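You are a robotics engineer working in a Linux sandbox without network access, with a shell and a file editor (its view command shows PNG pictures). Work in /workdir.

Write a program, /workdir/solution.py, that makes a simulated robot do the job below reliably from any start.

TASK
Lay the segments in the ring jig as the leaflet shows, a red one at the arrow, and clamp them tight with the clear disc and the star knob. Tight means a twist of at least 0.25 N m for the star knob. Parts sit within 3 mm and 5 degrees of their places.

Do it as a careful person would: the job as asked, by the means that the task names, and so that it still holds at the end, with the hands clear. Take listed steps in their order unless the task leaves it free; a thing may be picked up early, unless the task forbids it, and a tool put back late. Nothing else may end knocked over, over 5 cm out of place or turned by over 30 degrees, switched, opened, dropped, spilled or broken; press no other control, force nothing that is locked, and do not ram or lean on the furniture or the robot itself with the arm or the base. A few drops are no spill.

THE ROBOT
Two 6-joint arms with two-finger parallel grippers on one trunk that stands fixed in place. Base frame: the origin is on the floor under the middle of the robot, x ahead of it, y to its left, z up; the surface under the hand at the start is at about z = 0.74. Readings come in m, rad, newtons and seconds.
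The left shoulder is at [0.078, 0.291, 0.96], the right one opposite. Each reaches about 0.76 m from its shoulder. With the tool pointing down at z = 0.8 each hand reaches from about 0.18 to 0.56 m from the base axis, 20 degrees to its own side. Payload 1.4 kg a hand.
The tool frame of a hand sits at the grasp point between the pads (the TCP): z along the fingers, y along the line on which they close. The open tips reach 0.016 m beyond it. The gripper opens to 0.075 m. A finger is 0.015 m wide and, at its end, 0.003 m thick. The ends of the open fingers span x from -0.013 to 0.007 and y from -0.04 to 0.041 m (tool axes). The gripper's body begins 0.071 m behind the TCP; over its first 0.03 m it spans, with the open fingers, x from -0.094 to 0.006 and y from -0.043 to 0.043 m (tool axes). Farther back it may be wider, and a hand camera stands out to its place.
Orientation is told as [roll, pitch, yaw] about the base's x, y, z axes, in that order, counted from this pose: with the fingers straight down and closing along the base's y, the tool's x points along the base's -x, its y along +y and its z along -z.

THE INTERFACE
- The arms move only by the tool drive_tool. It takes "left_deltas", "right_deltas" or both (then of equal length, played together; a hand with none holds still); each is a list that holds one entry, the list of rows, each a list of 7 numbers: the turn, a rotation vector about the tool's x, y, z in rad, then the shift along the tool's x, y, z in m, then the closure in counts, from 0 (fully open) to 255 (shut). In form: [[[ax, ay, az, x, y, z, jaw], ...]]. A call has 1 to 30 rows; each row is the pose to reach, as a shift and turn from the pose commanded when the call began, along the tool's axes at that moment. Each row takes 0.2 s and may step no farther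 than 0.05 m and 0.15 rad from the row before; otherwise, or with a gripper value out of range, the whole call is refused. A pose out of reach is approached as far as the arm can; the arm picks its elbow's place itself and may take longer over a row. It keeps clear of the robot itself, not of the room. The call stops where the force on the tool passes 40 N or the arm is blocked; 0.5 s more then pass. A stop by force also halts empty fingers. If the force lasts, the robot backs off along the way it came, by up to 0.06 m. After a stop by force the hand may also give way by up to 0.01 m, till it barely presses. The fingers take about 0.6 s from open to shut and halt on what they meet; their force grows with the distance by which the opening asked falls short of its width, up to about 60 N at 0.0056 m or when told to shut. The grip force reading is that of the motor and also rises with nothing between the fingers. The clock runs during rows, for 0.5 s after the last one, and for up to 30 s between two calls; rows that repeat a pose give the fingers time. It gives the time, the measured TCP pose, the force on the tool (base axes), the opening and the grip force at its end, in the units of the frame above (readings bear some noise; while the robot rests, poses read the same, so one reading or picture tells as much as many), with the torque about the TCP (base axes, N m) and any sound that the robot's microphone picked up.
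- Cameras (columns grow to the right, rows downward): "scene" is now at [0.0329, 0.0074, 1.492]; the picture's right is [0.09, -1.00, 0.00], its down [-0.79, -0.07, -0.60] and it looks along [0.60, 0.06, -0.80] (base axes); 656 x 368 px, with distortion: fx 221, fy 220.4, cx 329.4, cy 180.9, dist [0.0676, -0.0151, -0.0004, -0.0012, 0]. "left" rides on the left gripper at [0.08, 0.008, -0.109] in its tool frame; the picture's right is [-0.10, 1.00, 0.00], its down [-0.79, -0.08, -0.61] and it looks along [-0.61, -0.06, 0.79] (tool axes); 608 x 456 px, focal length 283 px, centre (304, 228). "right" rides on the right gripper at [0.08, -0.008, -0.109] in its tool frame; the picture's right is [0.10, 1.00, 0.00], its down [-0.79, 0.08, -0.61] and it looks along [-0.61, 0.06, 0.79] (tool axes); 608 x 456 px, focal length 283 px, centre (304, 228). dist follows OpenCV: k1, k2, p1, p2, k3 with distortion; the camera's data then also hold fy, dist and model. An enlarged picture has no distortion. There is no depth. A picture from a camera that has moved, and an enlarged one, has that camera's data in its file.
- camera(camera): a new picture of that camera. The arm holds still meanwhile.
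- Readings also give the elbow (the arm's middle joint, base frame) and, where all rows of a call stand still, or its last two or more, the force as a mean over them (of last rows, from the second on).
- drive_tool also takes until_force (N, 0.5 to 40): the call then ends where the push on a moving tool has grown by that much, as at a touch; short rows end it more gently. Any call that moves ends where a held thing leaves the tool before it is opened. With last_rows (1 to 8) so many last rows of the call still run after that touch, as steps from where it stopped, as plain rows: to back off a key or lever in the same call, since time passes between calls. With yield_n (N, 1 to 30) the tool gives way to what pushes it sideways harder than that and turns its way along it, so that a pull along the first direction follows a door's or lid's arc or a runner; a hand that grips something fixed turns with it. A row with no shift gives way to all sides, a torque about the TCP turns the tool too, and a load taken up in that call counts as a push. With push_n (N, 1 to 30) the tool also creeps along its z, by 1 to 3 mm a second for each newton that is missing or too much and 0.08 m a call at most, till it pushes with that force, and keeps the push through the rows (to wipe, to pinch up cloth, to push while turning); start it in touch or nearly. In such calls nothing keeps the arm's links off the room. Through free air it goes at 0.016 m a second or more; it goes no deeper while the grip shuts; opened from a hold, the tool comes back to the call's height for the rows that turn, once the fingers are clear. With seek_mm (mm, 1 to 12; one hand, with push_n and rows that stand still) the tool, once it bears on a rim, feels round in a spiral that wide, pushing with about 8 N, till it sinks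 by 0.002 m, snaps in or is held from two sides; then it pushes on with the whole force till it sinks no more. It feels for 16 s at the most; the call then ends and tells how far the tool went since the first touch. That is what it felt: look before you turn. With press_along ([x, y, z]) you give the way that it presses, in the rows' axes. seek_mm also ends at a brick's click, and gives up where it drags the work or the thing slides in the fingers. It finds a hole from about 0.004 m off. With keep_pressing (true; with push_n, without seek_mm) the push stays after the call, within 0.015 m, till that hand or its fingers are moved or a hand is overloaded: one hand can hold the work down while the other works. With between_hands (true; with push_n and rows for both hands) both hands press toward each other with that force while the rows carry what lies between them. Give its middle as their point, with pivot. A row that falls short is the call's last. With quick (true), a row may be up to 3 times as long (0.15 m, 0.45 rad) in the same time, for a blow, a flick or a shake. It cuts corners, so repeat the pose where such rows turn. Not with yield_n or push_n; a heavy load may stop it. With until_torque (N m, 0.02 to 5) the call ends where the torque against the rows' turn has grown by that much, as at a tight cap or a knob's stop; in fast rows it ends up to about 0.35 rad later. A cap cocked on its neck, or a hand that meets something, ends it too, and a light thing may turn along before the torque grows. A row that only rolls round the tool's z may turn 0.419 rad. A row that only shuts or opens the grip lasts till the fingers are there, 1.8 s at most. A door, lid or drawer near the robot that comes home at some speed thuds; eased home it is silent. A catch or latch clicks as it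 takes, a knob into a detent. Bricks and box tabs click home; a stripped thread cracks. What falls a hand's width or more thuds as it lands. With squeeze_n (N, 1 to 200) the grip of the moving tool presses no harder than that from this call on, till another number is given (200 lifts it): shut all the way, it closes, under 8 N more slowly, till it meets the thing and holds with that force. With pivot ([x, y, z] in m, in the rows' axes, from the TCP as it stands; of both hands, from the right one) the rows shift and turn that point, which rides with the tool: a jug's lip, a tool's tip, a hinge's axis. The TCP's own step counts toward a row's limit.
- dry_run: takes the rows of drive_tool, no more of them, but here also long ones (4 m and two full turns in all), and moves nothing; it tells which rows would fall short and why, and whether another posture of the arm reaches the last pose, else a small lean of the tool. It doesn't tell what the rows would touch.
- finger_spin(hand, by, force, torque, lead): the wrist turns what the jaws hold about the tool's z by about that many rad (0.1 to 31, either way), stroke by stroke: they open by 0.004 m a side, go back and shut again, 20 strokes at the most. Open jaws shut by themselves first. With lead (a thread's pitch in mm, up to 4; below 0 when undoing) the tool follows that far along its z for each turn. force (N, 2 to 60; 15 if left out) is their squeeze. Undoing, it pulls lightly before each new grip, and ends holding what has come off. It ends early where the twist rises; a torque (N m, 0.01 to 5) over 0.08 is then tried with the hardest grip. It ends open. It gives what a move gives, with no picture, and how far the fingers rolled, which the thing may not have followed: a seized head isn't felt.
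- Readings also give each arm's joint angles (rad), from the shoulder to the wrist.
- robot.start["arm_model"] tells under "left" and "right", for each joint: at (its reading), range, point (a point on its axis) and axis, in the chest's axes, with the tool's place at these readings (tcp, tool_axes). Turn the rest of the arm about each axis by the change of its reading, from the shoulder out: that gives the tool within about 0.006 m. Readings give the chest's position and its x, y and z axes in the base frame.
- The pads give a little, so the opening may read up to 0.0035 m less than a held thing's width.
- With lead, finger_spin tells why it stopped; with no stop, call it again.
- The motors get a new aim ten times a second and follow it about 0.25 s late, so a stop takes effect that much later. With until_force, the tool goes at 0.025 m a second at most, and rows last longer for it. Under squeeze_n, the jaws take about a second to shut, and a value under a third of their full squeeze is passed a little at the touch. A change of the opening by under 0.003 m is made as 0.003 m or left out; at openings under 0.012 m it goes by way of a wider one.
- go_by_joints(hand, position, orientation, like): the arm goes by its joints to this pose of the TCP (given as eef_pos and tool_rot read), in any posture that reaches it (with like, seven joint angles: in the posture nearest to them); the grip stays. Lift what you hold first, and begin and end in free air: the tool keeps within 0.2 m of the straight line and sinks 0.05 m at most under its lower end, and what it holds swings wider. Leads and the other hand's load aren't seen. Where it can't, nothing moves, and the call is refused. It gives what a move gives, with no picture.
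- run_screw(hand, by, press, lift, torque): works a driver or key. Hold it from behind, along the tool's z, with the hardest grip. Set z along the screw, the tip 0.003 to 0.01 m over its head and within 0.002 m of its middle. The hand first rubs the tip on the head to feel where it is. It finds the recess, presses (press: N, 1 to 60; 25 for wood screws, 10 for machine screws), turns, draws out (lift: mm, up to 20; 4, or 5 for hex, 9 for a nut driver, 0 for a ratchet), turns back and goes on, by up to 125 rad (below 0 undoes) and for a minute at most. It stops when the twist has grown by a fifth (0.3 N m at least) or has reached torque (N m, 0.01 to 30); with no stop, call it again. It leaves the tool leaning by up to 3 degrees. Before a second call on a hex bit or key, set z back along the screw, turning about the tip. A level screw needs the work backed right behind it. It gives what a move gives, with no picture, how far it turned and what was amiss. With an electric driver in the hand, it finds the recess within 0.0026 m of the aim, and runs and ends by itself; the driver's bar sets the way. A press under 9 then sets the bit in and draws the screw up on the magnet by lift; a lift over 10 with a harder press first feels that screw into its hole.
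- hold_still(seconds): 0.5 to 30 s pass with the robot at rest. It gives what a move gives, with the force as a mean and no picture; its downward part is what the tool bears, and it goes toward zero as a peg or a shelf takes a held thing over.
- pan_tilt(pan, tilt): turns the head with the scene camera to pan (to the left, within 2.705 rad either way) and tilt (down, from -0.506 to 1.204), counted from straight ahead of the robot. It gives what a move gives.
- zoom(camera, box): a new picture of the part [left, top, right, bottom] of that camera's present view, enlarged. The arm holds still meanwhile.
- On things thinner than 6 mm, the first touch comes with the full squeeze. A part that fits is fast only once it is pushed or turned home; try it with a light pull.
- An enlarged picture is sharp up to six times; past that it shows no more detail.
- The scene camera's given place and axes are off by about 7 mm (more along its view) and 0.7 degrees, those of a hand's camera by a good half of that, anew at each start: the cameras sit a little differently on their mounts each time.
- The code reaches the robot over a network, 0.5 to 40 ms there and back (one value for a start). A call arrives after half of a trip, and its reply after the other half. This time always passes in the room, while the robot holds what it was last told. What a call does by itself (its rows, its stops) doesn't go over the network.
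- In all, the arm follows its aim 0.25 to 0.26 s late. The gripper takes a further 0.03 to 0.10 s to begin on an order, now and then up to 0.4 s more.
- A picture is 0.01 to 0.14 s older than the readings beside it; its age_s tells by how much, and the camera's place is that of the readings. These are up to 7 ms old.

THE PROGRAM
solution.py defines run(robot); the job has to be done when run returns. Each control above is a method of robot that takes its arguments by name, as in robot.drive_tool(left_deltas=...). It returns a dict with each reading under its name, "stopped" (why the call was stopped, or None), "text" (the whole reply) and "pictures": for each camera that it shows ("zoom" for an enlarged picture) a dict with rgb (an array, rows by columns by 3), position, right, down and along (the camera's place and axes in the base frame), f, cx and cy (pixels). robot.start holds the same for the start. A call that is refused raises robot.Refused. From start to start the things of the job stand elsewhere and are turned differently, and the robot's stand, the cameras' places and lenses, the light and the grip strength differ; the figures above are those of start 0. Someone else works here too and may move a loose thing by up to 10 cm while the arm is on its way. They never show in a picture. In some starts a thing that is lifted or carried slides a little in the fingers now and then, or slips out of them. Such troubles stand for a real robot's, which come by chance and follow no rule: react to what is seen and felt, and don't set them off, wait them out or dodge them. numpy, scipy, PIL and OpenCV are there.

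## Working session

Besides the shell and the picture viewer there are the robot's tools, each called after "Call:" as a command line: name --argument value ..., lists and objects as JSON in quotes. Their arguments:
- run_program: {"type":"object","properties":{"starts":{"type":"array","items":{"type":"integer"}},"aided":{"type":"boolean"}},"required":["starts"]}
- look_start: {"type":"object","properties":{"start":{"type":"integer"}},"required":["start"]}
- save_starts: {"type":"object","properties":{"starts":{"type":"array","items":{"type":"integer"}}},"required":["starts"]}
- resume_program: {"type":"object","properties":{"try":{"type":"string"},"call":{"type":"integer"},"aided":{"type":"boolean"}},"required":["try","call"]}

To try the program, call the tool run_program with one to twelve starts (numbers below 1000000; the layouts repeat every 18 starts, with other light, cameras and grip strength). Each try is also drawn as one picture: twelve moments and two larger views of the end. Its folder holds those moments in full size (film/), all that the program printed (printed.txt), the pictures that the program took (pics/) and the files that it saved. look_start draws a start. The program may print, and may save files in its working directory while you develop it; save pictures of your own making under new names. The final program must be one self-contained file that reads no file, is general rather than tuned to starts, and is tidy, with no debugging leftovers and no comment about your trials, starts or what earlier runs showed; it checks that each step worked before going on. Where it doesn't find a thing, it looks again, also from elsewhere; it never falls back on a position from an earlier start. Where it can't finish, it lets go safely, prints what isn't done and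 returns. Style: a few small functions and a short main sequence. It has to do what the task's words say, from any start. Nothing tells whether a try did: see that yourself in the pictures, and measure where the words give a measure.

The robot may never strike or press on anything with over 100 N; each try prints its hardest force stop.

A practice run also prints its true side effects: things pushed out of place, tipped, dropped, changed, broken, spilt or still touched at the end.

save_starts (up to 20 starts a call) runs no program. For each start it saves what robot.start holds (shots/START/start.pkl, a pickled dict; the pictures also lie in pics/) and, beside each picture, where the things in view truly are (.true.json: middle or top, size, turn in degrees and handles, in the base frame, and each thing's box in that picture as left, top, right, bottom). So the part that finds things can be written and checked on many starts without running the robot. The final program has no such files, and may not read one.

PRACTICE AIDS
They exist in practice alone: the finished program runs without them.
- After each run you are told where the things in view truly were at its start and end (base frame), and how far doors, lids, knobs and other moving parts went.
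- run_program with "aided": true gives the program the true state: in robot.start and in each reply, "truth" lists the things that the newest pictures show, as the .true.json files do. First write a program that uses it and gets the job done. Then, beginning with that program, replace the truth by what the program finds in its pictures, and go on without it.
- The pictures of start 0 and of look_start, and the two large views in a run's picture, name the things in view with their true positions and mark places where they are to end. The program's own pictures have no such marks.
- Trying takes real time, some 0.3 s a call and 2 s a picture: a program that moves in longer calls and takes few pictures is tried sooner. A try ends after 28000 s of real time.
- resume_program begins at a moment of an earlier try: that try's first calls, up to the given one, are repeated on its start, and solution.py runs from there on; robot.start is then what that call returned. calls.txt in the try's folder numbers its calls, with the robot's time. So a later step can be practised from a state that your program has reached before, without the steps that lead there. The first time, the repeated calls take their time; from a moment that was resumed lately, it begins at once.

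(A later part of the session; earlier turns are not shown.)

View /workdir/runs/002_start1/pics/000_scene.png

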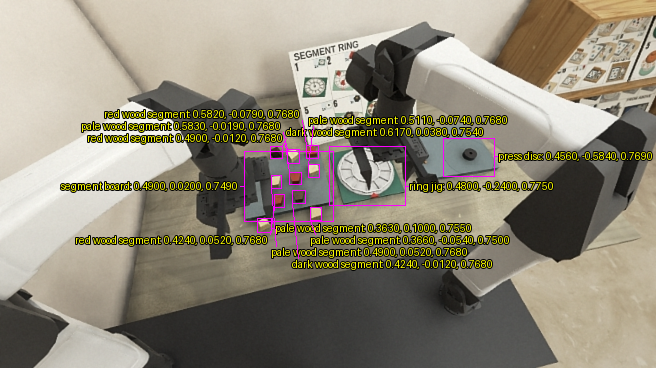

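```bash
cd /workdir; cat > summ.py <<'E'
import json,glob,pickle
for s in range(18):
    th={}
    for c in ['scene','right','left']:
        for t in json.load(open(f'shots/{s}/pics/000_{c}.true.json'))['things']:
            th[(t['name'],tuple(t['centre']))]=t
    d=pickle.load(open(f'shots/{s}/start.pkl','rb'))
    print('== start',s,d['head pan, tilt'],d['chest position'],d['left_eef_pos'],d['right_eef_pos'],d['pictures']['scene']['f'],d['pictures']['left']['f'],d['pictures']['left']['rgb'].shape,d['pictures']['scene']['rgb'].shape)
    for k,t in sorted(th.items()):
        print('  ',t['name'],t['centre'],t['size'],t['yaw'],t['tilt'],t['foot_top_z'],{a:b for a,b in t.items() if a not in('name','centre','size','yaw','tilt','foot_top_z','box')} or '')
E
python3 summ.py; python3 -c "import numpy,scipy,cv2,PIL;print(numpy.__version__,scipy.__version__,cv2.__version__,PIL.__version__)"; which gcc g++ cc; python3 -c "import torch"; python3 -c "import sklearn";python3 -c "import mujoco"; python3 -c "import matplotlib"
```

```text
== start 0 [0.094, 0.922] [0.0001, 0.0001, 0.9601] [0.2965, 0.152, 0.9968] [0.3128, -0.113, 0.9723] 221.0 282.7 (456, 608, 3) (368, 656, 3)
   dark wood segment [0.428, 0.089, 0.768] [0.038, 0.03, 0.02] -95.0 0 [0.758, 0.778] 
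   dark wood segment [0.492, 0.218, 0.768] [0.038, 0.03, 0.02] -85.0 0 [0.758, 0.778] 
   dark wood segment [0.554, 0.171, 0.768] [0.038, 0.03, 0.02] -62.0 0 [0.758, 0.778] 
   pale wood segment [0.333, -0.001, 0.75] [0.038, 0.03, 0.02] -112.0 0 [0.74, 0.76] 
   pale wood segment [0.426, 0.217, 0.768] [0.038, 0.03, 0.02] -85.0 0 [0.758, 0.778] 
   pale wood segment [0.493, 0.154, 0.768] [0.038, 0.03, 0.02] -92.0 0 [0.758, 0.778] 
   pale wood segment [0.494, 0.026, 0.768] [0.038, 0.03, 0.02] -89.0 0 [0.758, 0.778] 
   pale wood segment [0.545, 0.242, 0.768] [0.038, 0.03, 0.02] 117.0 0 [0.758, 0.778] 
   pale wood segment [0.56, 0.091, 0.768] [0.038, 0.03, 0.02] -95.0 0 [0.758, 0.778] 
   press disc [0.505, -0.493, 0.769] [0.156, 0.156, 0.022] 1.0 0 [0.758, 0.78] 
   red wood segment [0.356, 0.158, 0.754] [0.038, 0.03, 0.02] -115.0 90 [0.732, 0.776] 
   red wood segment [0.494, 0.09, 0.768] [0.038, 0.03, 0.02] -95.0 0 [0.758, 0.778] 
   red wood segment [0.567, -0.004, 0.768] [0.038, 0.03, 0.02] -15.0 0 [0.758, 0.778] 
   ring jig [0.48, -0.14, 0.775] [0.2, 0.2, 0.071] -90.0 0 [0.74, 0.811] 
   segment board [0.493, 0.122, 0.749] [0.26, 0.2, 0.018] -89.0 0 [0.74, 0.758] 
   star knob [0.471, -0.346, 0.769] [0.042, 0.042, 0.023] -97.0 0 [0.758, 0.781] 
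== start 1 [-0.23, 1.007] [0.0, 0.0001, 0.9601] [0.2568, 0.0926, 1.0095] [0.2754, -0.1894, 1.0295] 270.3 282.7 (456, 608, 3) (368, 656, 3)
   dark wood segment [0.424, -0.012, 0.768] [0.038, 0.03, 0.02] -96.0 0 [0.758, 0.778] 
   dark wood segment [0.471, 0.173, 0.754] [0.038, 0.03, 0.02] -158.0 90 [0.732, 0.776] 
   dark wood segment [0.617, 0.038, 0.754] [0.038, 0.03, 0.02] 83.0 90 [0.732, 0.776] 
   pale wood segment [0.363, 0.1, 0.755] [0.038, 0.03, 0.02] 106.0 90 [0.74, 0.77] 
   pale wood segment [0.366, -0.054, 0.75] [0.038, 0.03, 0.02] -8.0 0 [0.74, 0.76] 
   pale wood segment [0.49, 0.052, 0.768] [0.038, 0.03, 0.02] -93.0 0 [0.758, 0.778] 
   pale wood segment [0.511, -0.074, 0.768] [0.038, 0.03, 0.02] -1.0 0 [0.758, 0.778] 
   pale wood segment [0.576, 0.16, 0.763] [0.038, 0.03, 0.02] 45.0 38 [0.74, 0.785] 
   pale wood segment [0.583, -0.019, 0.768] [0.038, 0.03, 0.02] 18.0 0 [0.758, 0.778] 
   press disc [0.456, -0.584, 0.769] [0.156, 0.156, 0.022] -132.0 0 [0.758, 0.78] 
   red wood segment [0.424, 0.052, 0.768] [0.038, 0.03, 0.02] -93.0 0 [0.758, 0.778] 
   red wood segment [0.49, -0.012, 0.768] [0.038, 0.03, 0.02] -96.0 0 [0.758, 0.778] 
   red wood segment [0.582, -0.079, 0.768] [0.038, 0.03, 0.02] -170.0 0 [0.758, 0.778] 
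   ring jig [0.48, -0.24, 0.775] [0.2, 0.2, 0.071] -90.0 0 [0.74, 0.811] 
   segment board [0.49, 0.02, 0.749] [0.26, 0.2, 0.018] -90.0 0 [0.74, 0.758] 
   star knob [0.487, -0.432, 0.769] [0.042, 0.042, 0.023] -180.0 0 [0.758, 0.781] 
== start 2 [0.148, 1.114] [-0.0, -0.0, 0.9599] [0.2944, 0.1568, 1.0135] [0.3112, -0.1256, 0.9714] 249.7 282.7 (456, 608, 3) (368, 656, 3)
   dark wood segment [0.346, 0.075, 0.75] [0.038, 0.03, 0.02] 90.0 180 [0.74, 0.76] 
   dark wood segment [0.494, 0.327, 0.75] [0.038, 0.03, 0.02] -20.0 180 [0.74, 0.76] 
   dark wood segment [0.565, 0.17, 0.768] [0.038, 0.03, 0.02] -125.0 0 [0.758, 0.778] 
   pale wood segment [0.334, -0.015, 0.75] [0.038, 0.03, 0.02] 156.0 0 [0.74, 0.76] 
   pale wood segment [0.393, 0.261, 0.763] [0.038, 0.03, 0.02] -49.0 41 [0.74, 0.786] 
   pale wood segment [0.471, 0.045, 0.768] [0.038, 0.03, 0.02] -34.0 0 [0.758, 0.778] 
   pale wood segment [0.473, 0.165, 0.768] [0.038, 0.03, 0.02] -111.0 0 [0.758, 0.778] 
   pale wood segment [0.549, 0.251, 0.768] [0.038, 0.03, 0.02] 119.0 0 [0.758, 0.778] 
   pale wood segment [0.557, 0.099, 0.768] [0.038, 0.03, 0.02] -93.0 0 [0.758, 0.778] 
   press disc [0.532, -0.472, 0.769] [0.156, 0.156, 0.022] 91.0 0 [0.758, 0.78] 
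   red wood segment [0.422, 0.155, 0.768] [0.038, 0.03, 0.02] -90.0 0 [0.758, 0.778] 
   red wood segment [0.497, 0.105, 0.768] [0.038, 0.03, 0.02] 80.0 0 [0.758, 0.778] 
   red wood segment [0.56, 0.035, 0.768] [0.038, 0.03, 0.02] -80.0 0 [0.758, 0.778] 
   ring jig [0.48, -0.14, 0.775] [0.2, 0.2, 0.071] -90.0 0 [0.74, 0.811] 
   segment board [0.489, 0.127, 0.749] [0.26, 0.2, 0.018] -87.0 0 [0.74, 0.758] 
   star knob [0.45, -0.325, 0.769] [0.042, 0.042, 0.023] -91.0 0 [0.758, 0.781] 
== start 3 [-0.028, 0.846] [0.0001, -0.0002, 0.96] [0.3028, 0.1406, 0.9726] [0.3003, -0.1446, 1.0185] 238.9 282.7 (456, 608, 3) (368, 656, 3)
   dark wood segment [0.424, 0.038, 0.768] [0.038, 0.03, 0.02] -96.0 0 [0.758, 0.778] 
   dark wood segment [0.479, 0.221, 0.754] [0.038, 0.03, 0.02] -170.0 90 [0.732, 0.776] 
   dark wood segment [0.58, 0.144, 0.768] [0.038, 0.03, 0.02] -161.0 0 [0.758, 0.778] 
   pale wood segment [0.424, -0.026, 0.768] [0.038, 0.03, 0.02] -83.0 0 [0.758, 0.778] 
   pale wood segment [0.424, 0.235, 0.754] [0.038, 0.03, 0.02] 164.0 90 [0.732, 0.776] 
   pale wood segment [0.49, -0.026, 0.768] [0.038, 0.03, 0.02] -90.0 0 [0.758, 0.778] 
   pale wood segment [0.49, 0.102, 0.768] [0.038, 0.03, 0.02] -93.0 0 [0.758, 0.778] 
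   pale wood segment [0.543, 0.061, 0.768] [0.038, 0.03, 0.02] 175.0 0 [0.758, 0.778] 
   pale wood segment [0.58, 0.238, 0.755] [0.038, 0.03, 0.02] -16.0 90 [0.74, 0.77] 
   press disc [0.477, -0.547, 0.769] [0.156, 0.156, 0.022] -165.0 0 [0.758, 0.78] 
   red wood segment [0.424, 0.102, 0.768] [0.038, 0.03, 0.02] -93.0 0 [0.758, 0.778] 
   red wood segment [0.474, 0.027, 0.768] [0.038, 0.03, 0.02] -9.0 0 [0.758, 0.778] 
   red wood segment [0.556, -0.026, 0.768] [0.038, 0.03, 0.02] -83.0 0 [0.758, 0.778] 
   ring jig [0.48, -0.19, 0.775] [0.2, 0.2, 0.071] -90.0 0 [0.74, 0.811] 
   segment board [0.49, 0.07, 0.749] [0.26, 0.2, 0.018] -90.0 0 [0.74, 0.758] 
   star knob [0.424, -0.393, 0.769] [0.042, 0.042, 0.023] -56.0 0 [0.758, 0.781] 
== start 4 [-0.335, 1.023] [-0.0001, 0.0001, 0.9599] [0.3187, 0.0989, 0.9729] [0.2948, -0.1564, 0.9972] 267.7 282.7 (456, 608, 3) (368, 656, 3)
   dark wood segment [0.437, -0.02, 0.768] [0.038, 0.03, 0.02] -159.0 0 [0.758, 0.778] 
   dark wood segment [0.483, 0.148, 0.768] [0.038, 0.03, 0.02] -108.0 0 [0.758, 0.778] 
   dark wood segment [0.55, 0.063, 0.768] [0.038, 0.03, 0.02] -86.0 0 [0.758, 0.778] 
   pale wood segment [0.37, -0.093, 0.755] [0.038, 0.03, 0.02] -79.0 90 [0.74, 0.77] 
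   pale wood segment [0.399, 0.134, 0.768] [0.038, 0.03, 0.02] -115.0 0 [0.758, 0.778] 
   pale wood segment [0.486, 0.084, 0.768] [0.038, 0.03, 0.02] -143.0 0 [0.758, 0.778] 
   pale wood segment [0.494, -0.069, 0.768] [0.038, 0.03, 0.02] -86.0 0 [0.758, 0.778] 
   pale wood segment [0.555, -0.001, 0.768] [0.038, 0.03, 0.02] -92.0 0 [0.758, 0.778] 
   pale wood segment [0.576, 0.195, 0.754] [0.038, 0.03, 0.02] 150.0 90 [0.732, 0.776] 
   press disc [0.501, -0.567, 0.769] [0.156, 0.156, 0.022] -83.0 0 [0.758, 0.78] 
   red wood segment [0.418, 0.053, 0.768] [0.038, 0.03, 0.02] -89.0 0 [0.758, 0.778] 
   red wood segment [0.489, -0.006, 0.768] [0.038, 0.03, 0.02] -92.0 0 [0.758, 0.778] 
   red wood segment [0.546, -0.076, 0.768] [0.038, 0.03, 0.02] -143.0 0 [0.758, 0.778] 
   ring jig [0.48, -0.24, 0.775] [0.2, 0.2, 0.071] -90.0 0 [0.74, 0.811] 
   segment board [0.487, 0.026, 0.749] [0.26, 0.2, 0.018] -86.0 0 [0.74, 0.758] 
   star knob [0.405, -0.454, 0.769] [0.042, 0.042, 0.023] 172.0 0 [0.758, 0.781] 
== start 5 [-0.087, 1.026] [0.0001, -0.0001, 0.9601] [0.2798, 0.1825, 1.0059] [0.3055, -0.1336, 0.9726] 263.9 282.7 (456, 608, 3) (368, 656, 3)
   dark wood segment [0.402, 0.123, 0.768] [0.038, 0.03, 0.02] 146.0 0 [0.758, 0.778] 
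   dark wood segment [0.507, 0.231, 0.768] [0.038, 0.03, 0.02] -92.0 0 [0.758, 0.778] 
   dark wood segment [0.566, 0.16, 0.768] [0.038, 0.03, 0.02] -96.0 0 [0.758, 0.778] 
   pale wood segment [0.35, -0.021, 0.75] [0.038, 0.03, 0.02] 96.0 0 [0.74, 0.76] 
   pale wood segment [0.442, 0.238, 0.768] [0.038, 0.03, 0.02] -92.0 0 [0.758, 0.778] 
   pale wood segment [0.505, 0.024, 0.768] [0.038, 0.03, 0.02] 83.0 0 [0.758, 0.778] 
   pale wood segment [0.515, 0.168, 0.768] [0.038, 0.03, 0.02] 17.0 0 [0.758, 0.778] 
   pale wood segment [0.551, 0.102, 0.768] [0.038, 0.03, 0.02] -20.0 0 [0.758, 0.778] 
   pale wood segment [0.561, 0.312, 0.75] [0.038, 0.03, 0.02] -89.0 180 [0.74, 0.76] 
   press disc [0.484, -0.497, 0.769] [0.156, 0.156, 0.022] -110.0 0 [0.758, 0.78] 
   red wood segment [0.434, 0.174, 0.768] [0.038, 0.03, 0.02] -99.0 0 [0.758, 0.778] 
   red wood segment [0.482, 0.105, 0.768] [0.038, 0.03, 0.02] 111.0 0 [0.758, 0.778] 
   red wood segment [0.578, 0.022, 0.768] [0.038, 0.03, 0.02] 102.0 0 [0.758, 0.778] 
   ring jig [0.48, -0.14, 0.775] [0.2, 0.2, 0.071] -90.0 0 [0.74, 0.811] 
   segment board [0.496, 0.135, 0.749] [0.26, 0.2, 0.018] -96.0 0 [0.74, 0.758] 
   star knob [0.476, -0.337, 0.769] [0.042, 0.042, 0.023] -92.0 0 [0.758, 0.781] 
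== start 6 [-0.227, 1.04] [-0.0, -0.0001, 0.9602] [0.3072, 0.1287, 0.9742] [0.3008, -0.1458, 0.9733] 217.2 282.7 (456, 608, 3) (368, 656, 3)
   dark wood segment [0.418, 0.044, 0.768] [0.038, 0.03, 0.02] -18.0 0 [0.758, 0.778] 
   dark wood segment [0.503, 0.163, 0.768] [0.038, 0.03, 0.02] -89.0 0 [0.758, 0.778] 
   dark wood segment [0.629, 0.107, 0.754] [0.038, 0.03, 0.02] 88.0 90 [0.732, 0.776] 
   pale wood segment [0.348, -0.048, 0.75] [0.038, 0.03, 0.02] -8.0 0 [0.74, 0.76] 
   pale wood segment [0.414, 0.182, 0.768] [0.038, 0.03, 0.02] 27.0 0 [0.758, 0.778] 
   pale wood segment [0.494, -0.029, 0.768] [0.038, 0.03, 0.02] -93.0 0 [0.758, 0.778] 
   pale wood segment [0.5, 0.099, 0.768] [0.038, 0.03, 0.02] -96.0 0 [0.758, 0.778] 
   pale wood segment [0.563, 0.233, 0.754] [0.038, 0.03, 0.02] 162.0 90 [0.732, 0.776] 
   pale wood segment [0.591, 0.03, 0.768] [0.038, 0.03, 0.02] -173.0 0 [0.758, 0.778] 
   press disc [0.52, -0.504, 0.769] [0.156, 0.156, 0.022] -166.0 0 [0.758, 0.78] 
   red wood segment [0.376, 0.148, 0.755] [0.038, 0.03, 0.02] 63.0 90 [0.74, 0.77] 
   red wood segment [0.497, 0.035, 0.768] [0.038, 0.03, 0.02] -99.0 0 [0.758, 0.778] 
   red wood segment [0.56, -0.032, 0.768] [0.038, 0.03, 0.02] -86.0 0 [0.758, 0.778] 
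   ring jig [0.464, -0.203, 0.775] [0.2, 0.2, 0.071] 88.0 0 [0.74, 0.811] 
   segment board [0.498, 0.067, 0.749] [0.26, 0.2, 0.018] -93.0 0 [0.74, 0.758] 
   star knob [0.408, -0.351, 0.769] [0.042, 0.042, 0.023] -5.0 0 [0.758, 0.781] 
== start 7 [-0.164, 1.021] [0.0, -0.0, 0.9601] [0.309, 0.2397, 0.9724] [0.2639, -0.0786, 0.9924] 242.1 282.7 (456, 608, 3) (368, 656, 3)
   dark wood segment [0.424, 0.138, 0.768] [0.038, 0.03, 0.02] -96.0 0 [0.758, 0.778] 
   dark wood segment [0.49, 0.266, 0.768] [0.038, 0.03, 0.02] -86.0 0 [0.758, 0.778] 
   dark wood segment [0.556, 0.202, 0.768] [0.038, 0.03, 0.02] -90.0 0 [0.758, 0.778] 
   pale wood segment [0.424, 0.074, 0.768] [0.038, 0.03, 0.02] -83.0 0 [0.758, 0.778] 
   pale wood segment [0.424, 0.266, 0.768] [0.038, 0.03, 0.02] -86.0 0 [0.758, 0.778] 
   pale wood segment [0.49, 0.074, 0.768] [0.038, 0.03, 0.02] -90.0 0 [0.758, 0.778] 
   pale wood segment [0.49, 0.202, 0.768] [0.038, 0.03, 0.02] -93.0 0 [0.758, 0.778] 
   pale wood segment [0.556, 0.138, 0.768] [0.038, 0.03, 0.02] -96.0 0 [0.758, 0.778] 
   pale wood segment [0.556, 0.266, 0.768] [0.038, 0.03, 0.02] -86.0 0 [0.758, 0.778] 
   press disc [0.432, -0.445, 0.769] [0.156, 0.156, 0.022] -122.0 0 [0.758, 0.78] 
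   red wood segment [0.424, 0.202, 0.768] [0.038, 0.03, 0.02] -93.0 0 [0.758, 0.778] 
   red wood segment [0.49, 0.138, 0.768] [0.038, 0.03, 0.02] -96.0 0 [0.758, 0.778] 
   red wood segment [0.57, 0.06, 0.768] [0.038, 0.03, 0.02] 83.0 0 [0.758, 0.778] 
   ring jig [0.48, -0.09, 0.775] [0.2, 0.2, 0.071] -90.0 0 [0.74, 0.811] 
   segment board [0.49, 0.17, 0.749] [0.26, 0.2, 0.018] -90.0 0 [0.74, 0.758] 
   star knob [0.401, -0.292, 0.769] [0.042, 0.042, 0.023] -117.0 0 [0.758, 0.781] 
== start 8 [-0.159, 1.016] [0.0, -0.0001, 0.96] [0.2981, 0.1519, 1.0161] [0.2564, -0.0892, 1.0142] 225.0 282.7 (456, 608, 3) (368, 656, 3)
   dark wood segment [0.361, 0.085, 0.755] [0.038, 0.03, 0.02] -99.0 90 [0.74, 0.77] 
   dark wood segment [0.49, 0.216, 0.768] [0.038, 0.03, 0.02] -86.0 0 [0.758, 0.778] 
   dark wood segment [0.556, 0.152, 0.768] [0.038, 0.03, 0.02] -90.0 0 [0.758, 0.778] 
   pale wood segment [0.424, 0.024, 0.768] [0.038, 0.03, 0.02] -83.0 0 [0.758, 0.778] 
   pale wood segment [0.434, 0.303, 0.75] [0.038, 0.03, 0.02] -4.0 180 [0.74, 0.76] 
   pale wood segment [0.49, 0.024, 0.768] [0.038, 0.03, 0.02] -90.0 0 [0.758, 0.778] 
   pale wood segment [0.49, 0.152, 0.768] [0.038, 0.03, 0.02] -93.0 0 [0.758, 0.778] 
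   pale wood segment [0.556, 0.216, 0.768] [0.038, 0.03, 0.02] -86.0 0 [0.758, 0.778] 
   pale wood segment [0.587, 0.081, 0.768] [0.038, 0.03, 0.02] 97.0 0 [0.758, 0.778] 
   press disc [0.486, -0.503, 0.769] [0.156, 0.156, 0.022] -100.0 0 [0.758, 0.78] 
   red wood segment [0.401, 0.167, 0.768] [0.038, 0.03, 0.02] -25.0 0 [0.758, 0.778] 
   red wood segment [0.49, 0.088, 0.768] [0.038, 0.03, 0.02] -96.0 0 [0.758, 0.778] 
   red wood segment [0.626, 0.024, 0.75] [0.038, 0.03, 0.02] -98.0 180 [0.74, 0.76] 
   ring jig [0.48, -0.14, 0.775] [0.2, 0.2, 0.071] -90.0 0 [0.74, 0.811] 
   segment board [0.49, 0.12, 0.749] [0.26, 0.2, 0.018] -90.0 0 [0.74, 0.758] 
   star knob [0.45, -0.332, 0.769] [0.042, 0.042, 0.023] 66.0 0 [0.758, 0.781] 
== start 9 [-0.099, 1.038] [-0.0, -0.0001, 0.9602] [0.2319, 0.4947, 0.9722] [0.2668, -0.0664, 0.9726] 303.1 282.7 (456, 608, 3) (368, 656, 3)
   dark wood segment [0.424, 0.138, 0.768] [0.038, 0.03, 0.02] -96.0 0 [0.758, 0.778] 
   dark wood segment [0.489, 0.289, 0.768] [0.038, 0.03, 0.02] -154.0 0 [0.758, 0.778] 
   dark wood segment [0.556, 0.202, 0.768] [0.038, 0.03, 0.02] -90.0 0 [0.758, 0.778] 
   pale wood segment [0.347, 0.091, 0.75] [0.038, 0.03, 0.02] 142.0 0 [0.74, 0.76] 
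   pale wood segment [0.424, 0.299, 0.768] [0.038, 0.03, 0.02] -128.0 0 [0.758, 0.778] 
   pale wood segment [0.49, 0.074, 0.768] [0.038, 0.03, 0.02] -90.0 0 [0.758, 0.778] 
   pale wood segment [0.49, 0.202, 0.768] [0.038, 0.03, 0.02] -93.0 0 [0.758, 0.778] 
   pale wood segment [0.556, 0.138, 0.768] [0.038, 0.03, 0.02] -96.0 0 [0.758, 0.778] 
   pale wood segment [0.571, 0.324, 0.754] [0.038, 0.03, 0.02] 152.0 90 [0.732, 0.776] 
   press disc [0.486, -0.398, 0.769] [0.156, 0.156, 0.022] -90.0 0 [0.758, 0.78] 
   red wood segment [0.424, 0.202, 0.768] [0.038, 0.03, 0.02] -93.0 0 [0.758, 0.778] 
   red wood segment [0.49, 0.138, 0.768] [0.038, 0.03, 0.02] -96.0 0 [0.758, 0.778] 
   red wood segment [0.556, 0.074, 0.768] [0.038, 0.03, 0.02] -83.0 0 [0.758, 0.778] 
   ring jig [0.48, -0.09, 0.775] [0.2, 0.2, 0.071] -90.0 0 [0.74, 0.811] 
   segment board [0.49, 0.17, 0.749] [0.26, 0.2, 0.018] -90.0 0 [0.74, 0.758] 
   star knob [0.392, -0.241, 0.769] [0.042, 0.042, 0.023] -147.0 0 [0.758, 0.781] 
== start 10 [-0.344, 1.084] [-0.0, -0.0002, 0.9601] [0.3253, 0.2277, 1.0006] [0.3209, -0.0925, 0.9733] 306.7 282.7 (456, 608, 3) (368, 656, 3)
   dark wood segment [0.352, 0.147, 0.755] [0.038, 0.03, 0.02] 56.0 90 [0.74, 0.77] 
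   dark wood segment [0.489, 0.284, 0.768] [0.038, 0.03, 0.02] 143.0 0 [0.758, 0.778] 
   dark wood segment [0.556, 0.202, 0.768] [0.038, 0.03, 0.02] -90.0 0 [0.758, 0.778] 
   pale wood segment [0.424, 0.074, 0.768] [0.038, 0.03, 0.02] -83.0 0 [0.758, 0.778] 
   pale wood segment [0.424, 0.266, 0.768] [0.038, 0.03, 0.02] -86.0 0 [0.758, 0.778] 
   pale wood segment [0.49, 0.202, 0.768] [0.038, 0.03, 0.02] -93.0 0 [0.758, 0.778] 
   pale wood segment [0.5, 0.079, 0.768] [0.038, 0.03, 0.02] 155.0 0 [0.758, 0.778] 
   pale wood segment [0.556, 0.138, 0.768] [0.038, 0.03, 0.02] -96.0 0 [0.758, 0.778] 
   pale wood segment [0.581, 0.293, 0.768] [0.038, 0.03, 0.02] 28.0 0 [0.758, 0.778] 
   press disc [0.447, -0.42, 0.769] [0.156, 0.156, 0.022] -135.0 0 [0.758, 0.78] 
   red wood segment [0.424, 0.202, 0.768] [0.038, 0.03, 0.02] -93.0 0 [0.758, 0.778] 
   red wood segment [0.49, 0.138, 0.768] [0.038, 0.03, 0.02] -96.0 0 [0.758, 0.778] 
   red wood segment [0.615, 0.037, 0.755] [0.038, 0.03, 0.02] -124.0 90 [0.74, 0.77] 
   ring jig [0.48, -0.09, 0.775] [0.2, 0.2, 0.071] -90.0 0 [0.74, 0.811] 
   segment board [0.49, 0.17, 0.749] [0.26, 0.2, 0.018] -90.0 0 [0.74, 0.758] 
   star knob [0.447, -0.263, 0.769] [0.042, 0.042, 0.023] -90.0 0 [0.758, 0.781] 
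== start 11 [-0.108, 1.033] [-0.0001, 0.0, 0.9599] [0.2932, 0.2636, 0.9718] [0.2678, -0.0491, 0.9734] 284.5 282.7 (456, 608, 3) (368, 656, 3)
   dark wood segment [0.432, 0.197, 0.768] [0.038, 0.03, 0.02] -98.0 0 [0.758, 0.778] 
   dark wood segment [0.505, 0.385, 0.755] [0.038, 0.03, 0.02] 5.0 90 [0.74, 0.77] 
   dark wood segment [0.566, 0.256, 0.768] [0.038, 0.03, 0.02] -92.0 0 [0.758, 0.778] 
   pale wood segment [0.363, 0.103, 0.75] [0.038, 0.03, 0.02] 6.0 0 [0.74, 0.76] 
   pale wood segment [0.423, 0.341, 0.768] [0.038, 0.03, 0.02] -165.0 0 [0.758, 0.778] 
   pale wood segment [0.495, 0.131, 0.768] [0.038, 0.03, 0.02] -92.0 0 [0.758, 0.778] 
   pale wood segment [0.514, 0.251, 0.768] [0.038, 0.03, 0.02] 167.0 0 [0.758, 0.778] 
   pale wood segment [0.569, 0.32, 0.768] [0.038, 0.03, 0.02] -88.0 0 [0.758, 0.778] 
   pale wood segment [0.583, 0.196, 0.768] [0.038, 0.03, 0.02] -86.0 0 [0.758, 0.778] 
   press disc [0.498, -0.336, 0.769] [0.156, 0.156, 0.022] -85.0 0 [0.758, 0.78] 
   red wood segment [0.434, 0.261, 0.768] [0.038, 0.03, 0.02] -95.0 0 [0.758, 0.778] 
   red wood segment [0.498, 0.195, 0.768] [0.038, 0.03, 0.02] -98.0 0 [0.758, 0.778] 
   red wood segment [0.547, 0.103, 0.768] [0.038, 0.03, 0.02] -14.0 0 [0.758, 0.778] 
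   ring jig [0.48, -0.04, 0.775] [0.2, 0.2, 0.071] -90.0 0 [0.74, 0.811] 
   segment board [0.499, 0.227, 0.749] [0.26, 0.2, 0.018] -92.0 0 [0.74, 0.758] 
   star knob [0.421, -0.189, 0.769] [0.042, 0.042, 0.023] -112.0 0 [0.758, 0.781] 
== start 12 [-0.251, 1.028] [0.0, -0.0001, 0.9599] [0.2618, 0.0754, 1.0053] [0.2784, -0.1833, 1.0317] 246.1 282.7 (456, 608, 3) (368, 656, 3)
   dark wood segment [0.439, 0.03, 0.768] [0.038, 0.03, 0.02] -100.0 0 [0.758, 0.778] 
   dark wood segment [0.54, 0.154, 0.768] [0.038, 0.03, 0.02] -68.0 0 [0.758, 0.778] 
   dark wood segment [0.633, 0.056, 0.754] [0.038, 0.03, 0.02] 66.0 90 [0.732, 0.776] 
   pale wood segment [0.348, -0.056, 0.75] [0.038, 0.03, 0.02] -141.0 0 [0.74, 0.76] 
   pale wood segment [0.49, -0.052, 0.768] [0.038, 0.03, 0.02] -29.0 0 [0.758, 0.778] 
   pale wood segment [0.504, 0.215, 0.754] [0.038, 0.03, 0.02] 137.0 90 [0.732, 0.776] 
   pale wood segment [0.545, 0.091, 0.768] [0.038, 0.03, 0.02] 161.0 0 [0.758, 0.778] 
   pale wood segment [0.6, 0.013, 0.768] [0.038, 0.03, 0.02] -164.0 0 [0.758, 0.778] 
   pale wood segment [0.607, 0.15, 0.768] [0.038, 0.03, 0.02] -33.0 0 [0.758, 0.778] 
   press disc [0.48, -0.556, 0.769] [0.156, 0.156, 0.022] -20.0 0 [0.758, 0.78] 
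   red wood segment [0.361, 0.108, 0.75] [0.038, 0.03, 0.02] -156.0 180 [0.74, 0.76] 
   red wood segment [0.505, 0.025, 0.768] [0.038, 0.03, 0.02] -100.0 0 [0.758, 0.778] 
   red wood segment [0.593, -0.063, 0.768] [0.038, 0.03, 0.02] -53.0 0 [0.758, 0.778] 
   ring jig [0.512, -0.231, 0.775] [0.2, 0.2, 0.071] 0.0 0 [0.74, 0.811] 
   segment board [0.508, 0.057, 0.749] [0.26, 0.2, 0.018] -94.0 0 [0.74, 0.758] 
   star knob [0.455, -0.42, 0.769] [0.042, 0.042, 0.023] -89.0 0 [0.758, 0.781] 
== start 13 [-0.185, 1.021] [-0.0001, -0.0, 0.96] [0.3164, 0.1032, 0.9736] [0.2573, -0.0987, 1.0054] 247.1 282.7 (456, 608, 3) (368, 656, 3)
   dark wood segment [0.437, 0.047, 0.768] [0.038, 0.03, 0.02] 75.0 0 [0.758, 0.778] 
   dark wood segment [0.503, 0.174, 0.768] [0.038, 0.03, 0.02] 117.0 0 [0.758, 0.778] 
   dark wood segment [0.559, 0.102, 0.768] [0.038, 0.03, 0.02] -90.0 0 [0.758, 0.778] 
   pale wood segment [0.368, -0.007, 0.75] [0.038, 0.03, 0.02] 130.0 0 [0.74, 0.76] 
   pale wood segment [0.427, 0.166, 0.768] [0.038, 0.03, 0.02] -86.0 0 [0.758, 0.778] 
   pale wood segment [0.492, -0.026, 0.768] [0.038, 0.03, 0.02] -90.0 0 [0.758, 0.778] 
   pale wood segment [0.493, 0.102, 0.768] [0.038, 0.03, 0.02] -93.0 0 [0.758, 0.778] 
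   pale wood segment [0.587, 0.032, 0.768] [0.038, 0.03, 0.02] 42.0 0 [0.758, 0.778] 
   pale wood segment [0.589, 0.173, 0.768] [0.038, 0.03, 0.02] 92.0 0 [0.758, 0.778] 
   press disc [0.535, -0.521, 0.769] [0.156, 0.156, 0.022] -94.0 0 [0.758, 0.78] 
   red wood segment [0.407, 0.107, 0.768] [0.038, 0.03, 0.02] 112.0 0 [0.758, 0.778] 
   red wood segment [0.507, 0.036, 0.768] [0.038, 0.03, 0.02] 121.0 0 [0.758, 0.778] 
   red wood segment [0.582, -0.047, 0.768] [0.038, 0.03, 0.02] -72.0 0 [0.758, 0.778] 
   ring jig [0.48, -0.19, 0.775] [0.2, 0.2, 0.071] -90.0 0 [0.74, 0.811] 
   segment board [0.493, 0.07, 0.749] [0.26, 0.2, 0.018] -90.0 0 [0.74, 0.758] 
   star knob [0.462, -0.384, 0.769] [0.042, 0.042, 0.023] 36.0 0 [0.758, 0.781] 
== start 14 [-0.068, 0.958] [0.0001, 0.0001, 0.96] [0.3231, 0.0929, 0.9728] [0.3041, -0.1358, 0.9732] 247.5 282.7 (456, 608, 3) (368, 656, 3)
   dark wood segment [0.437, 0.003, 0.768] [0.038, 0.03, 0.02] 96.0 0 [0.758, 0.778] 
   dark wood segment [0.512, 0.122, 0.768] [0.038, 0.03, 0.02] 72.0 0 [0.758, 0.778] 
   dark wood segment [0.551, 0.047, 0.768] [0.038, 0.03, 0.02] -92.0 0 [0.758, 0.778] 
   pale wood segment [0.359, -0.105, 0.754] [0.038, 0.03, 0.02] -80.0 90 [0.732, 0.776] 
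   pale wood segment [0.422, 0.116, 0.768] [0.038, 0.03, 0.02] -88.0 0 [0.758, 0.778] 
   pale wood segment [0.463, -0.079, 0.768] [0.038, 0.03, 0.02] 76.0 0 [0.758, 0.778] 
   pale wood segment [0.486, 0.05, 0.768] [0.038, 0.03, 0.02] -95.0 0 [0.758, 0.778] 
   pale wood segment [0.578, 0.163, 0.755] [0.038, 0.03, 0.02] -107.0 90 [0.74, 0.77] 
   pale wood segment [0.624, -0.038, 0.758] [0.038, 0.03, 0.02] -107.0 131 [0.74, 0.776] 
   press disc [0.495, -0.544, 0.769] [0.156, 0.156, 0.022] -89.0 0 [0.758, 0.78] 
   red wood segment [0.365, 0.081, 0.754] [0.038, 0.03, 0.02] -104.0 90 [0.732, 0.776] 
   red wood segment [0.483, -0.014, 0.768] [0.038, 0.03, 0.02] -98.0 0 [0.758, 0.778] 
   red wood segment [0.546, -0.081, 0.768] [0.038, 0.03, 0.02] -85.0 0 [0.758, 0.778] 
   ring jig [0.48, -0.24, 0.775] [0.2, 0.2, 0.071] -90.0 0 [0.74, 0.811] 
   segment board [0.484, 0.018, 0.749] [0.26, 0.2, 0.018] -92.0 0 [0.74, 0.758] 
   star knob [0.415, -0.387, 0.769] [0.042, 0.042, 0.023] 61.0 0 [0.758, 0.781] 
== start 15 [-0.377, 1.087] [-0.0, 0.0, 0.9601] [0.3133, 0.1165, 0.9731] [0.3092, -0.1296, 0.9939] 263.2 282.7 (456, 608, 3) (368, 656, 3)
   dark wood segment [0.422, 0.085, 0.768] [0.038, 0.03, 0.02] -99.0 0 [0.758, 0.778] 
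   dark wood segment [0.493, 0.21, 0.768] [0.038, 0.03, 0.02] -89.0 0 [0.758, 0.778] 
   dark wood segment [0.582, 0.129, 0.768] [0.038, 0.03, 0.02] -67.0 0 [0.758, 0.778] 
   pale wood segment [0.326, 0.014, 0.75] [0.038, 0.03, 0.02] -105.0 0 [0.74, 0.76] 
   pale wood segment [0.361, 0.233, 0.755] [0.038, 0.03, 0.02] -78.0 90 [0.74, 0.77] 
   pale wood segment [0.485, 0.018, 0.768] [0.038, 0.03, 0.02] -93.0 0 [0.758, 0.778] 
   pale wood segment [0.491, 0.146, 0.768] [0.038, 0.03, 0.02] -96.0 0 [0.758, 0.778] 
   pale wood segment [0.563, 0.072, 0.768] [0.038, 0.03, 0.02] -26.0 0 [0.758, 0.778] 
   pale wood segment [0.584, 0.221, 0.768] [0.038, 0.03, 0.02] -31.0 0 [0.758, 0.778] 
   press disc [0.436, -0.472, 0.769] [0.156, 0.156, 0.022] -96.0 0 [0.758, 0.78] 
   red wood segment [0.358, 0.126, 0.755] [0.038, 0.03, 0.02] 90.0 90 [0.74, 0.77] 
   red wood segment [0.488, 0.082, 0.768] [0.038, 0.03, 0.02] -99.0 0 [0.758, 0.778] 
   red wood segment [0.551, 0.015, 0.768] [0.038, 0.03, 0.02] -86.0 0 [0.758, 0.778] 
   ring jig [0.48, -0.14, 0.775] [0.2, 0.2, 0.071] -90.0 0 [0.74, 0.811] 
   segment board [0.489, 0.114, 0.749] [0.26, 0.2, 0.018] -93.0 0 [0.74, 0.758] 
   star knob [0.487, -0.3, 0.769] [0.042, 0.042, 0.023] 109.0 0 [0.758, 0.781] 
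== start 16 [-0.188, 1.028] [-0.0001, 0.0, 0.96] [0.3068, 0.1358, 0.9727] [0.3204, -0.0935, 0.9729] 295.0 282.7 (456, 608, 3) (368, 656, 3)
   dark wood segment [0.404, 0.143, 0.768] [0.038, 0.03, 0.02] 162.0 0 [0.758, 0.778] 
   dark wood segment [0.505, 0.271, 0.768] [0.038, 0.03, 0.02] 111.0 0 [0.758, 0.778] 
   dark wood segment [0.565, 0.19, 0.768] [0.038, 0.03, 0.02] -92.0 0 [0.758, 0.778] 
   pale wood segment [0.365, 0.022, 0.75] [0.038, 0.03, 0.02] 76.0 0 [0.74, 0.76] 
   pale wood segment [0.417, 0.257, 0.768] [0.038, 0.03, 0.02] -90.0 0 [0.758, 0.778] 
   pale wood segment [0.494, 0.065, 0.768] [0.038, 0.03, 0.02] -92.0 0 [0.758, 0.778] 
   pale wood segment [0.499, 0.192, 0.768] [0.038, 0.03, 0.02] -95.0 0 [0.758, 0.778] 
   pale wood segment [0.562, 0.126, 0.768] [0.038, 0.03, 0.02] -98.0 0 [0.758, 0.778] 
   pale wood segment [0.586, 0.256, 0.768] [0.038, 0.03, 0.02] -83.0 0 [0.758, 0.778] 
   press disc [0.533, -0.485, 0.769] [0.156, 0.156, 0.022] 174.0 0 [0.758, 0.78] 
   red wood segment [0.433, 0.195, 0.768] [0.038, 0.03, 0.02] -95.0 0 [0.758, 0.778] 
   red wood segment [0.496, 0.129, 0.768] [0.038, 0.03, 0.02] -98.0 0 [0.758, 0.778] 
   red wood segment [0.56, 0.062, 0.768] [0.038, 0.03, 0.02] -85.0 0 [0.758, 0.778] 
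   ring jig [0.48, -0.14, 0.775] [0.2, 0.2, 0.071] -90.0 0 [0.74, 0.811] 
   segment board [0.498, 0.161, 0.749] [0.26, 0.2, 0.018] -92.0 0 [0.74, 0.758] 
   star knob [0.442, -0.331, 0.769] [0.042, 0.042, 0.023] -87.0 0 [0.758, 0.781] 
== start 17 [-0.106, 1.019] [0.0, -0.0, 0.9601] [0.3065, 0.1342, 0.9727] [0.3168, -0.1106, 0.9728] 258.3 282.7 (456, 608, 3) (368, 656, 3)
   dark wood segment [0.376, 0.086, 0.755] [0.038, 0.03, 0.02] -84.0 90 [0.74, 0.77] 
   dark wood segment [0.485, 0.234, 0.768] [0.038, 0.03, 0.02] -81.0 0 [0.758, 0.778] 
   dark wood segment [0.612, 0.196, 0.754] [0.038, 0.03, 0.02] 77.0 90 [0.732, 0.776] 
   pale wood segment [0.424, 0.006, 0.768] [0.038, 0.03, 0.02] -158.0 0 [0.758, 0.778] 
   pale wood segment [0.429, 0.263, 0.768] [0.038, 0.03, 0.02] -130.0 0 [0.758, 0.778] 
   pale wood segment [0.49, 0.17, 0.768] [0.038, 0.03, 0.02] -88.0 0 [0.758, 0.778] 
   pale wood segment [0.535, 0.019, 0.768] [0.038, 0.03, 0.02] 147.0 0 [0.758, 0.778] 
   pale wood segment [0.559, 0.27, 0.768] [0.038, 0.03, 0.02] -37.0 0 [0.758, 0.778] 
   pale wood segment [0.587, 0.121, 0.768] [0.038, 0.03, 0.02] 39.0 0 [0.758, 0.778] 
   press disc [0.455, -0.5, 0.769] [0.156, 0.156, 0.022] -27.0 0 [0.758, 0.78] 
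   red wood segment [0.425, 0.165, 0.768] [0.038, 0.03, 0.02] -88.0 0 [0.758, 0.778] 
   red wood segment [0.496, 0.107, 0.768] [0.038, 0.03, 0.02] -91.0 0 [0.758, 0.778] 
   red wood segment [0.593, 0.05, 0.768] [0.038, 0.03, 0.02] -73.0 0 [0.758, 0.778] 
   ring jig [0.48, -0.14, 0.775] [0.2, 0.2, 0.071] -90.0 0 [0.74, 0.811] 
   segment board [0.493, 0.139, 0.749] [0.26, 0.2, 0.018] -85.0 0 [0.74, 0.758] 
   star knob [0.474, -0.342, 0.769] [0.042, 0.042, 0.023] -95.0 0 [0.758, 0.781] 
2.3.5 1.16.1 4.12.0 12.3.0which: no gcc in (/usr/local/sbin:/usr/local/bin:/usr/sbin:/usr/bin:/sbin:/bin)
which: no g++ in (/usr/local/sbin:/usr/local/bin:/usr/sbin:/usr/bin:/sbin:/bin)
which: no cc in (/usr/local/sbin:/usr/local/bin:/usr/sbin:/usr/bin:/sbin:/bin)
Traceback (most recent call last):
  File "<string>", line 1, in <module>
    import torch
ModuleNotFoundError: No module named 'torch'
Traceback (most recent call last):
  File "<string>", line 1, in <module>
    import sklearn
ModuleNotFoundError: No module named 'sklearn'
Traceback (most recent call last):
  File "<string>", line 1, in <module>
    import matplotlib
ModuleNotFoundError: No module named 'matplotlib'
```

```bash
cd /workdir; cat > solution.py <<'E'
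import numpy as np, pickle
from scipy.spatial.transform import Rotation as Rot
def run(robot):
    s=robot.start
    r=robot.go_by_joints(hand='left',position=[0.25,0.42,1.0],orientation=[0,0,0])
    print(r['text'])
    r=robot.go_by_joints(hand='right',position=[0.25,-0.42,1.0],orientation=[0,0,0])
    print(r['text'])
    r=robot.pan_tilt(pan=-0.2,tilt=0.85)
    print(r['text'], r['pictures'].keys())
    r=robot.camera(camera='scene')
    p=r['pictures']['scene']
    def proj(X):
        d=np.array(X)-p['position']; z=d@p['along']
        return p['cx']+p['f']*(d@p['right'])/z, p['cy']+p['f']*(d@p['down'])/z
    for X,w in [((0.72,-0.14,0.85),70),((0.48,-0.14,0.76),40),((0.49,0.12,0.76),60),((0.48,-0.42,0.76),55)]:
        u,v=proj(X)
        r=robot.zoom(camera='scene',box=[int(u-w),int(v-w*.75),int(u+w),int(v+w*.75)])
        print(r['text'],{k:(v if k!='rgb' else v.shape) for k,v in r['pictures']['zoom'].items()})
    r=robot.go_by_joints(hand='right',position=[0.48,-0.14,0.9],orientation=[0,0,0])
    print(r['text'])
    r=robot.camera(camera='right')
    r=robot.zoom(camera='right',box=[154,50,454,275])
    print(r['text'],{k:(v if k!='rgb' else v.shape) for k,v in r['pictures']['zoom'].items()})
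    r=robot.drive_tool(right_deltas=[[[0,0,0,0,0,0.02,0],[0,0,0,0,0,0.04,0],[0,0,0,0,0,0.06,0]]])
    print(r['text'],r['pictures'].keys())
    r=robot.dry_run(right_deltas=[[[0,0,0,0,0,-0.02,0],[0,0,0,-0.3,0,0.04,0]]])
    print(r)
E
```

```text
(no output)
```

Call:
run_program --starts '[0]'

```text
start 0: the program ran to its end; ended at 7 s after 13 calls; force stops 0; side effects: none; picture: runs/003_start0/film.png
truly, at the start (base frame, m): ring jig middle [0.48, -0.14, 0.775], turned -90.0 degrees; red wood segment middle [0.494, 0.09, 0.768], turned -95.0 degrees; pale wood segment middle [0.426, 0.217, 0.768], turned -85.0 degrees; dark wood segment middle [0.554, 0.171, 0.768], turned -62.0 degrees; pale wood segment middle [0.333, -0.001, 0.75], turned -112.0 degrees; red wood segment middle [0.356, 0.158, 0.754], turned -115.0 degrees; pale wood segment middle [0.56, 0.091, 0.768], turned -95.0 degrees; dark wood segment middle [0.492, 0.218, 0.768], turned -85.0 degrees; pale wood segment middle [0.494, 0.026, 0.768], turned -89.0 degrees; red wood segment middle [0.567, -0.004, 0.768], turned -15.0 degrees; pale wood segment middle [0.493, 0.154, 0.768], turned -92.0 degrees; dark wood segment middle [0.428, 0.089, 0.768], turned -95.0 degrees; pale wood segment middle [0.545, 0.242, 0.768], turned 117.0 degrees; press disc middle [0.505, -0.493, 0.769], turned 1.0 degrees; star knob middle [0.471, -0.346, 0.769], turned -97.0 degrees; segment board middle [0.493, 0.122, 0.749], turned -89.0 degrees
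truly, at the end (base frame, m): ring jig middle [0.48, -0.14, 0.775], turned -90.0 degrees; red wood segment middle [0.494, 0.09, 0.768], turned -95.0 degrees; pale wood segment middle [0.426, 0.217, 0.768], turned -85.0 degrees; dark wood segment middle [0.554, 0.171, 0.768], turned -62.0 degrees; pale wood segment middle [0.333, -0.001, 0.75], turned -112.0 degrees; red wood segment middle [0.356, 0.158, 0.754], turned -115.0 degrees; pale wood segment middle [0.56, 0.091, 0.768], turned -95.0 degrees; dark wood segment middle [0.492, 0.218, 0.768], turned -85.0 degrees; pale wood segment middle [0.494, 0.026, 0.768], turned -89.0 degrees; red wood segment middle [0.567, -0.004, 0.768], turned -15.0 degrees; pale wood segment middle [0.493, 0.154, 0.768], turned -92.0 degrees; dark wood segment middle [0.428, 0.089, 0.768], turned -95.0 degrees; pale wood segment middle [0.545, 0.242, 0.768], turned 117.0 degrees; star knob middle [0.471, -0.346, 0.769], turned -97.0 degrees; segment ring leaflet middle [0.746, -0.147, 0.873], turned -89.0 degrees; segment board middle [0.493, 0.122, 0.749], turned -89.0 degrees
[ 0.0358, -0.0167,  1.4977]), 'right': array([-0.1999, -0.9798,  0.    ]), 'down': array([-0.7364,  0.1502, -0.6596]), 'along': array([ 0.6463, -0.1318, -0.7516]), 'f': 1006.7, 'cx': -10.6, 'cy': 77.2, 'age_s': 0.04, 'rgb': (373, 656, 3)}
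t: 5.5
left_eef_pos: [0.2525, 0.4218, 0.9993]
left_tool_rot: [0.005, 0.005, 0.003]
left_ft_force: [0.4, 0.7, 0.6]
left_wrist_torque: [0.0, 0.0, 0.01]
left_grip_width: 0.075
left_gripper_force: 0.0
left_joint angles: [-0.471, -0.019, 0.0, 1.77, 1.393, 1.578, -0.468]
left_elbow: [0.0731, 0.307, 1.2239]
right_eef_pos: [0.4825, -0.1355, 0.9065]
right_tool_rot: [0.014, -0.024, 0.016]
right_ft_force: [0.7, -0.1, 0.1]
right_wrist_torque: [0.02, 0.04, 0.05]
right_grip_width: 0.075
right_gripper_force: 0.1
right_joint angles: [0.339, 0.979, 0.0, 0.67, 1.464, 1.566, 0.323]
right_elbow: [0.2861, -0.2201, 1.1071]
chest position: [0.0001, 0.0002, 0.9601]
chest axes: [[1.0, 0.0002, 0.0], [-0.0002, 1.0, 0.0], [0.0, 0.0, 1.0]]
head pan, tilt: [-0.201, 0.85]
2.03 times; it has an f, cx and cy of its own {'position': array([ 0.3992, -0.1458,  1.0126]), 'right': array([-0.1148,  0.9933,  0.0103]), 'down': array([0.7703, 0.0825, 0.6322]), 'along': array([ 0.6272,  0.0806, -0.7747]), 'f': 573.0, 'cx': 304.0, 'cy': 360.7, 'age_s': 0.026, 'rgb': (456, 608, 3)}
t: 6.7
left_eef_pos: [0.2525, 0.4217, 0.9992]
left_tool_rot: [0.005, 0.005, 0.003]
left_ft_force: [1.6, 0.0, 0.2]
left_wrist_torque: [0.04, 0.03, 0.01]
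left_grip_width: 0.075
left_gripper_force: 0.1
left_joint angles: [-0.471, -0.019, 0.0, 1.77, 1.393, 1.578, -0.468]
left_elbow: [0.0731, 0.307, 1.2239]
right_eef_pos: [0.4806, -0.1371, 0.8486]
right_tool_rot: [0.009, -0.011, 0.012]
right_ft_force: [0.9, 0.3, 0.2]
right_wrist_torque: [-0.03, 0.01, 0.03]
right_grip_width: 0.075
right_gripper_force: 0.0
right_joint angles: [0.337, 0.97, 0.0, 0.918, 1.239, 1.566, 0.325]
right_elbow: [0.285, -0.2212, 1.1091]
right joints allow a turn about the tool's z of: [1.745, -2.443]
chest position: [0.0001, 0.0001, 0.9601]
chest axes: [[1.0, 0.0, 0.0], [0.0, 1.0, 0.0], [0.0, 0.0, 1.0]]
head pan, tilt: [-0.201, 0.85] dict_keys([])
{'stopped': None, 'text': 'right hand would fall short: row 2 (row 2: joint 4 at its end (1 is at the shoulder); short by 0.275 m and 0.0 rad; no clear posture reaches the last pose from here)', 'right hand would fall short': 'row 2 (row 2: joint 4 at its end (1 is at the shoulder); short by 0.275 m and 0.0 rad; no clear posture reaches the last pose from here)', 'pictures': {}}
```

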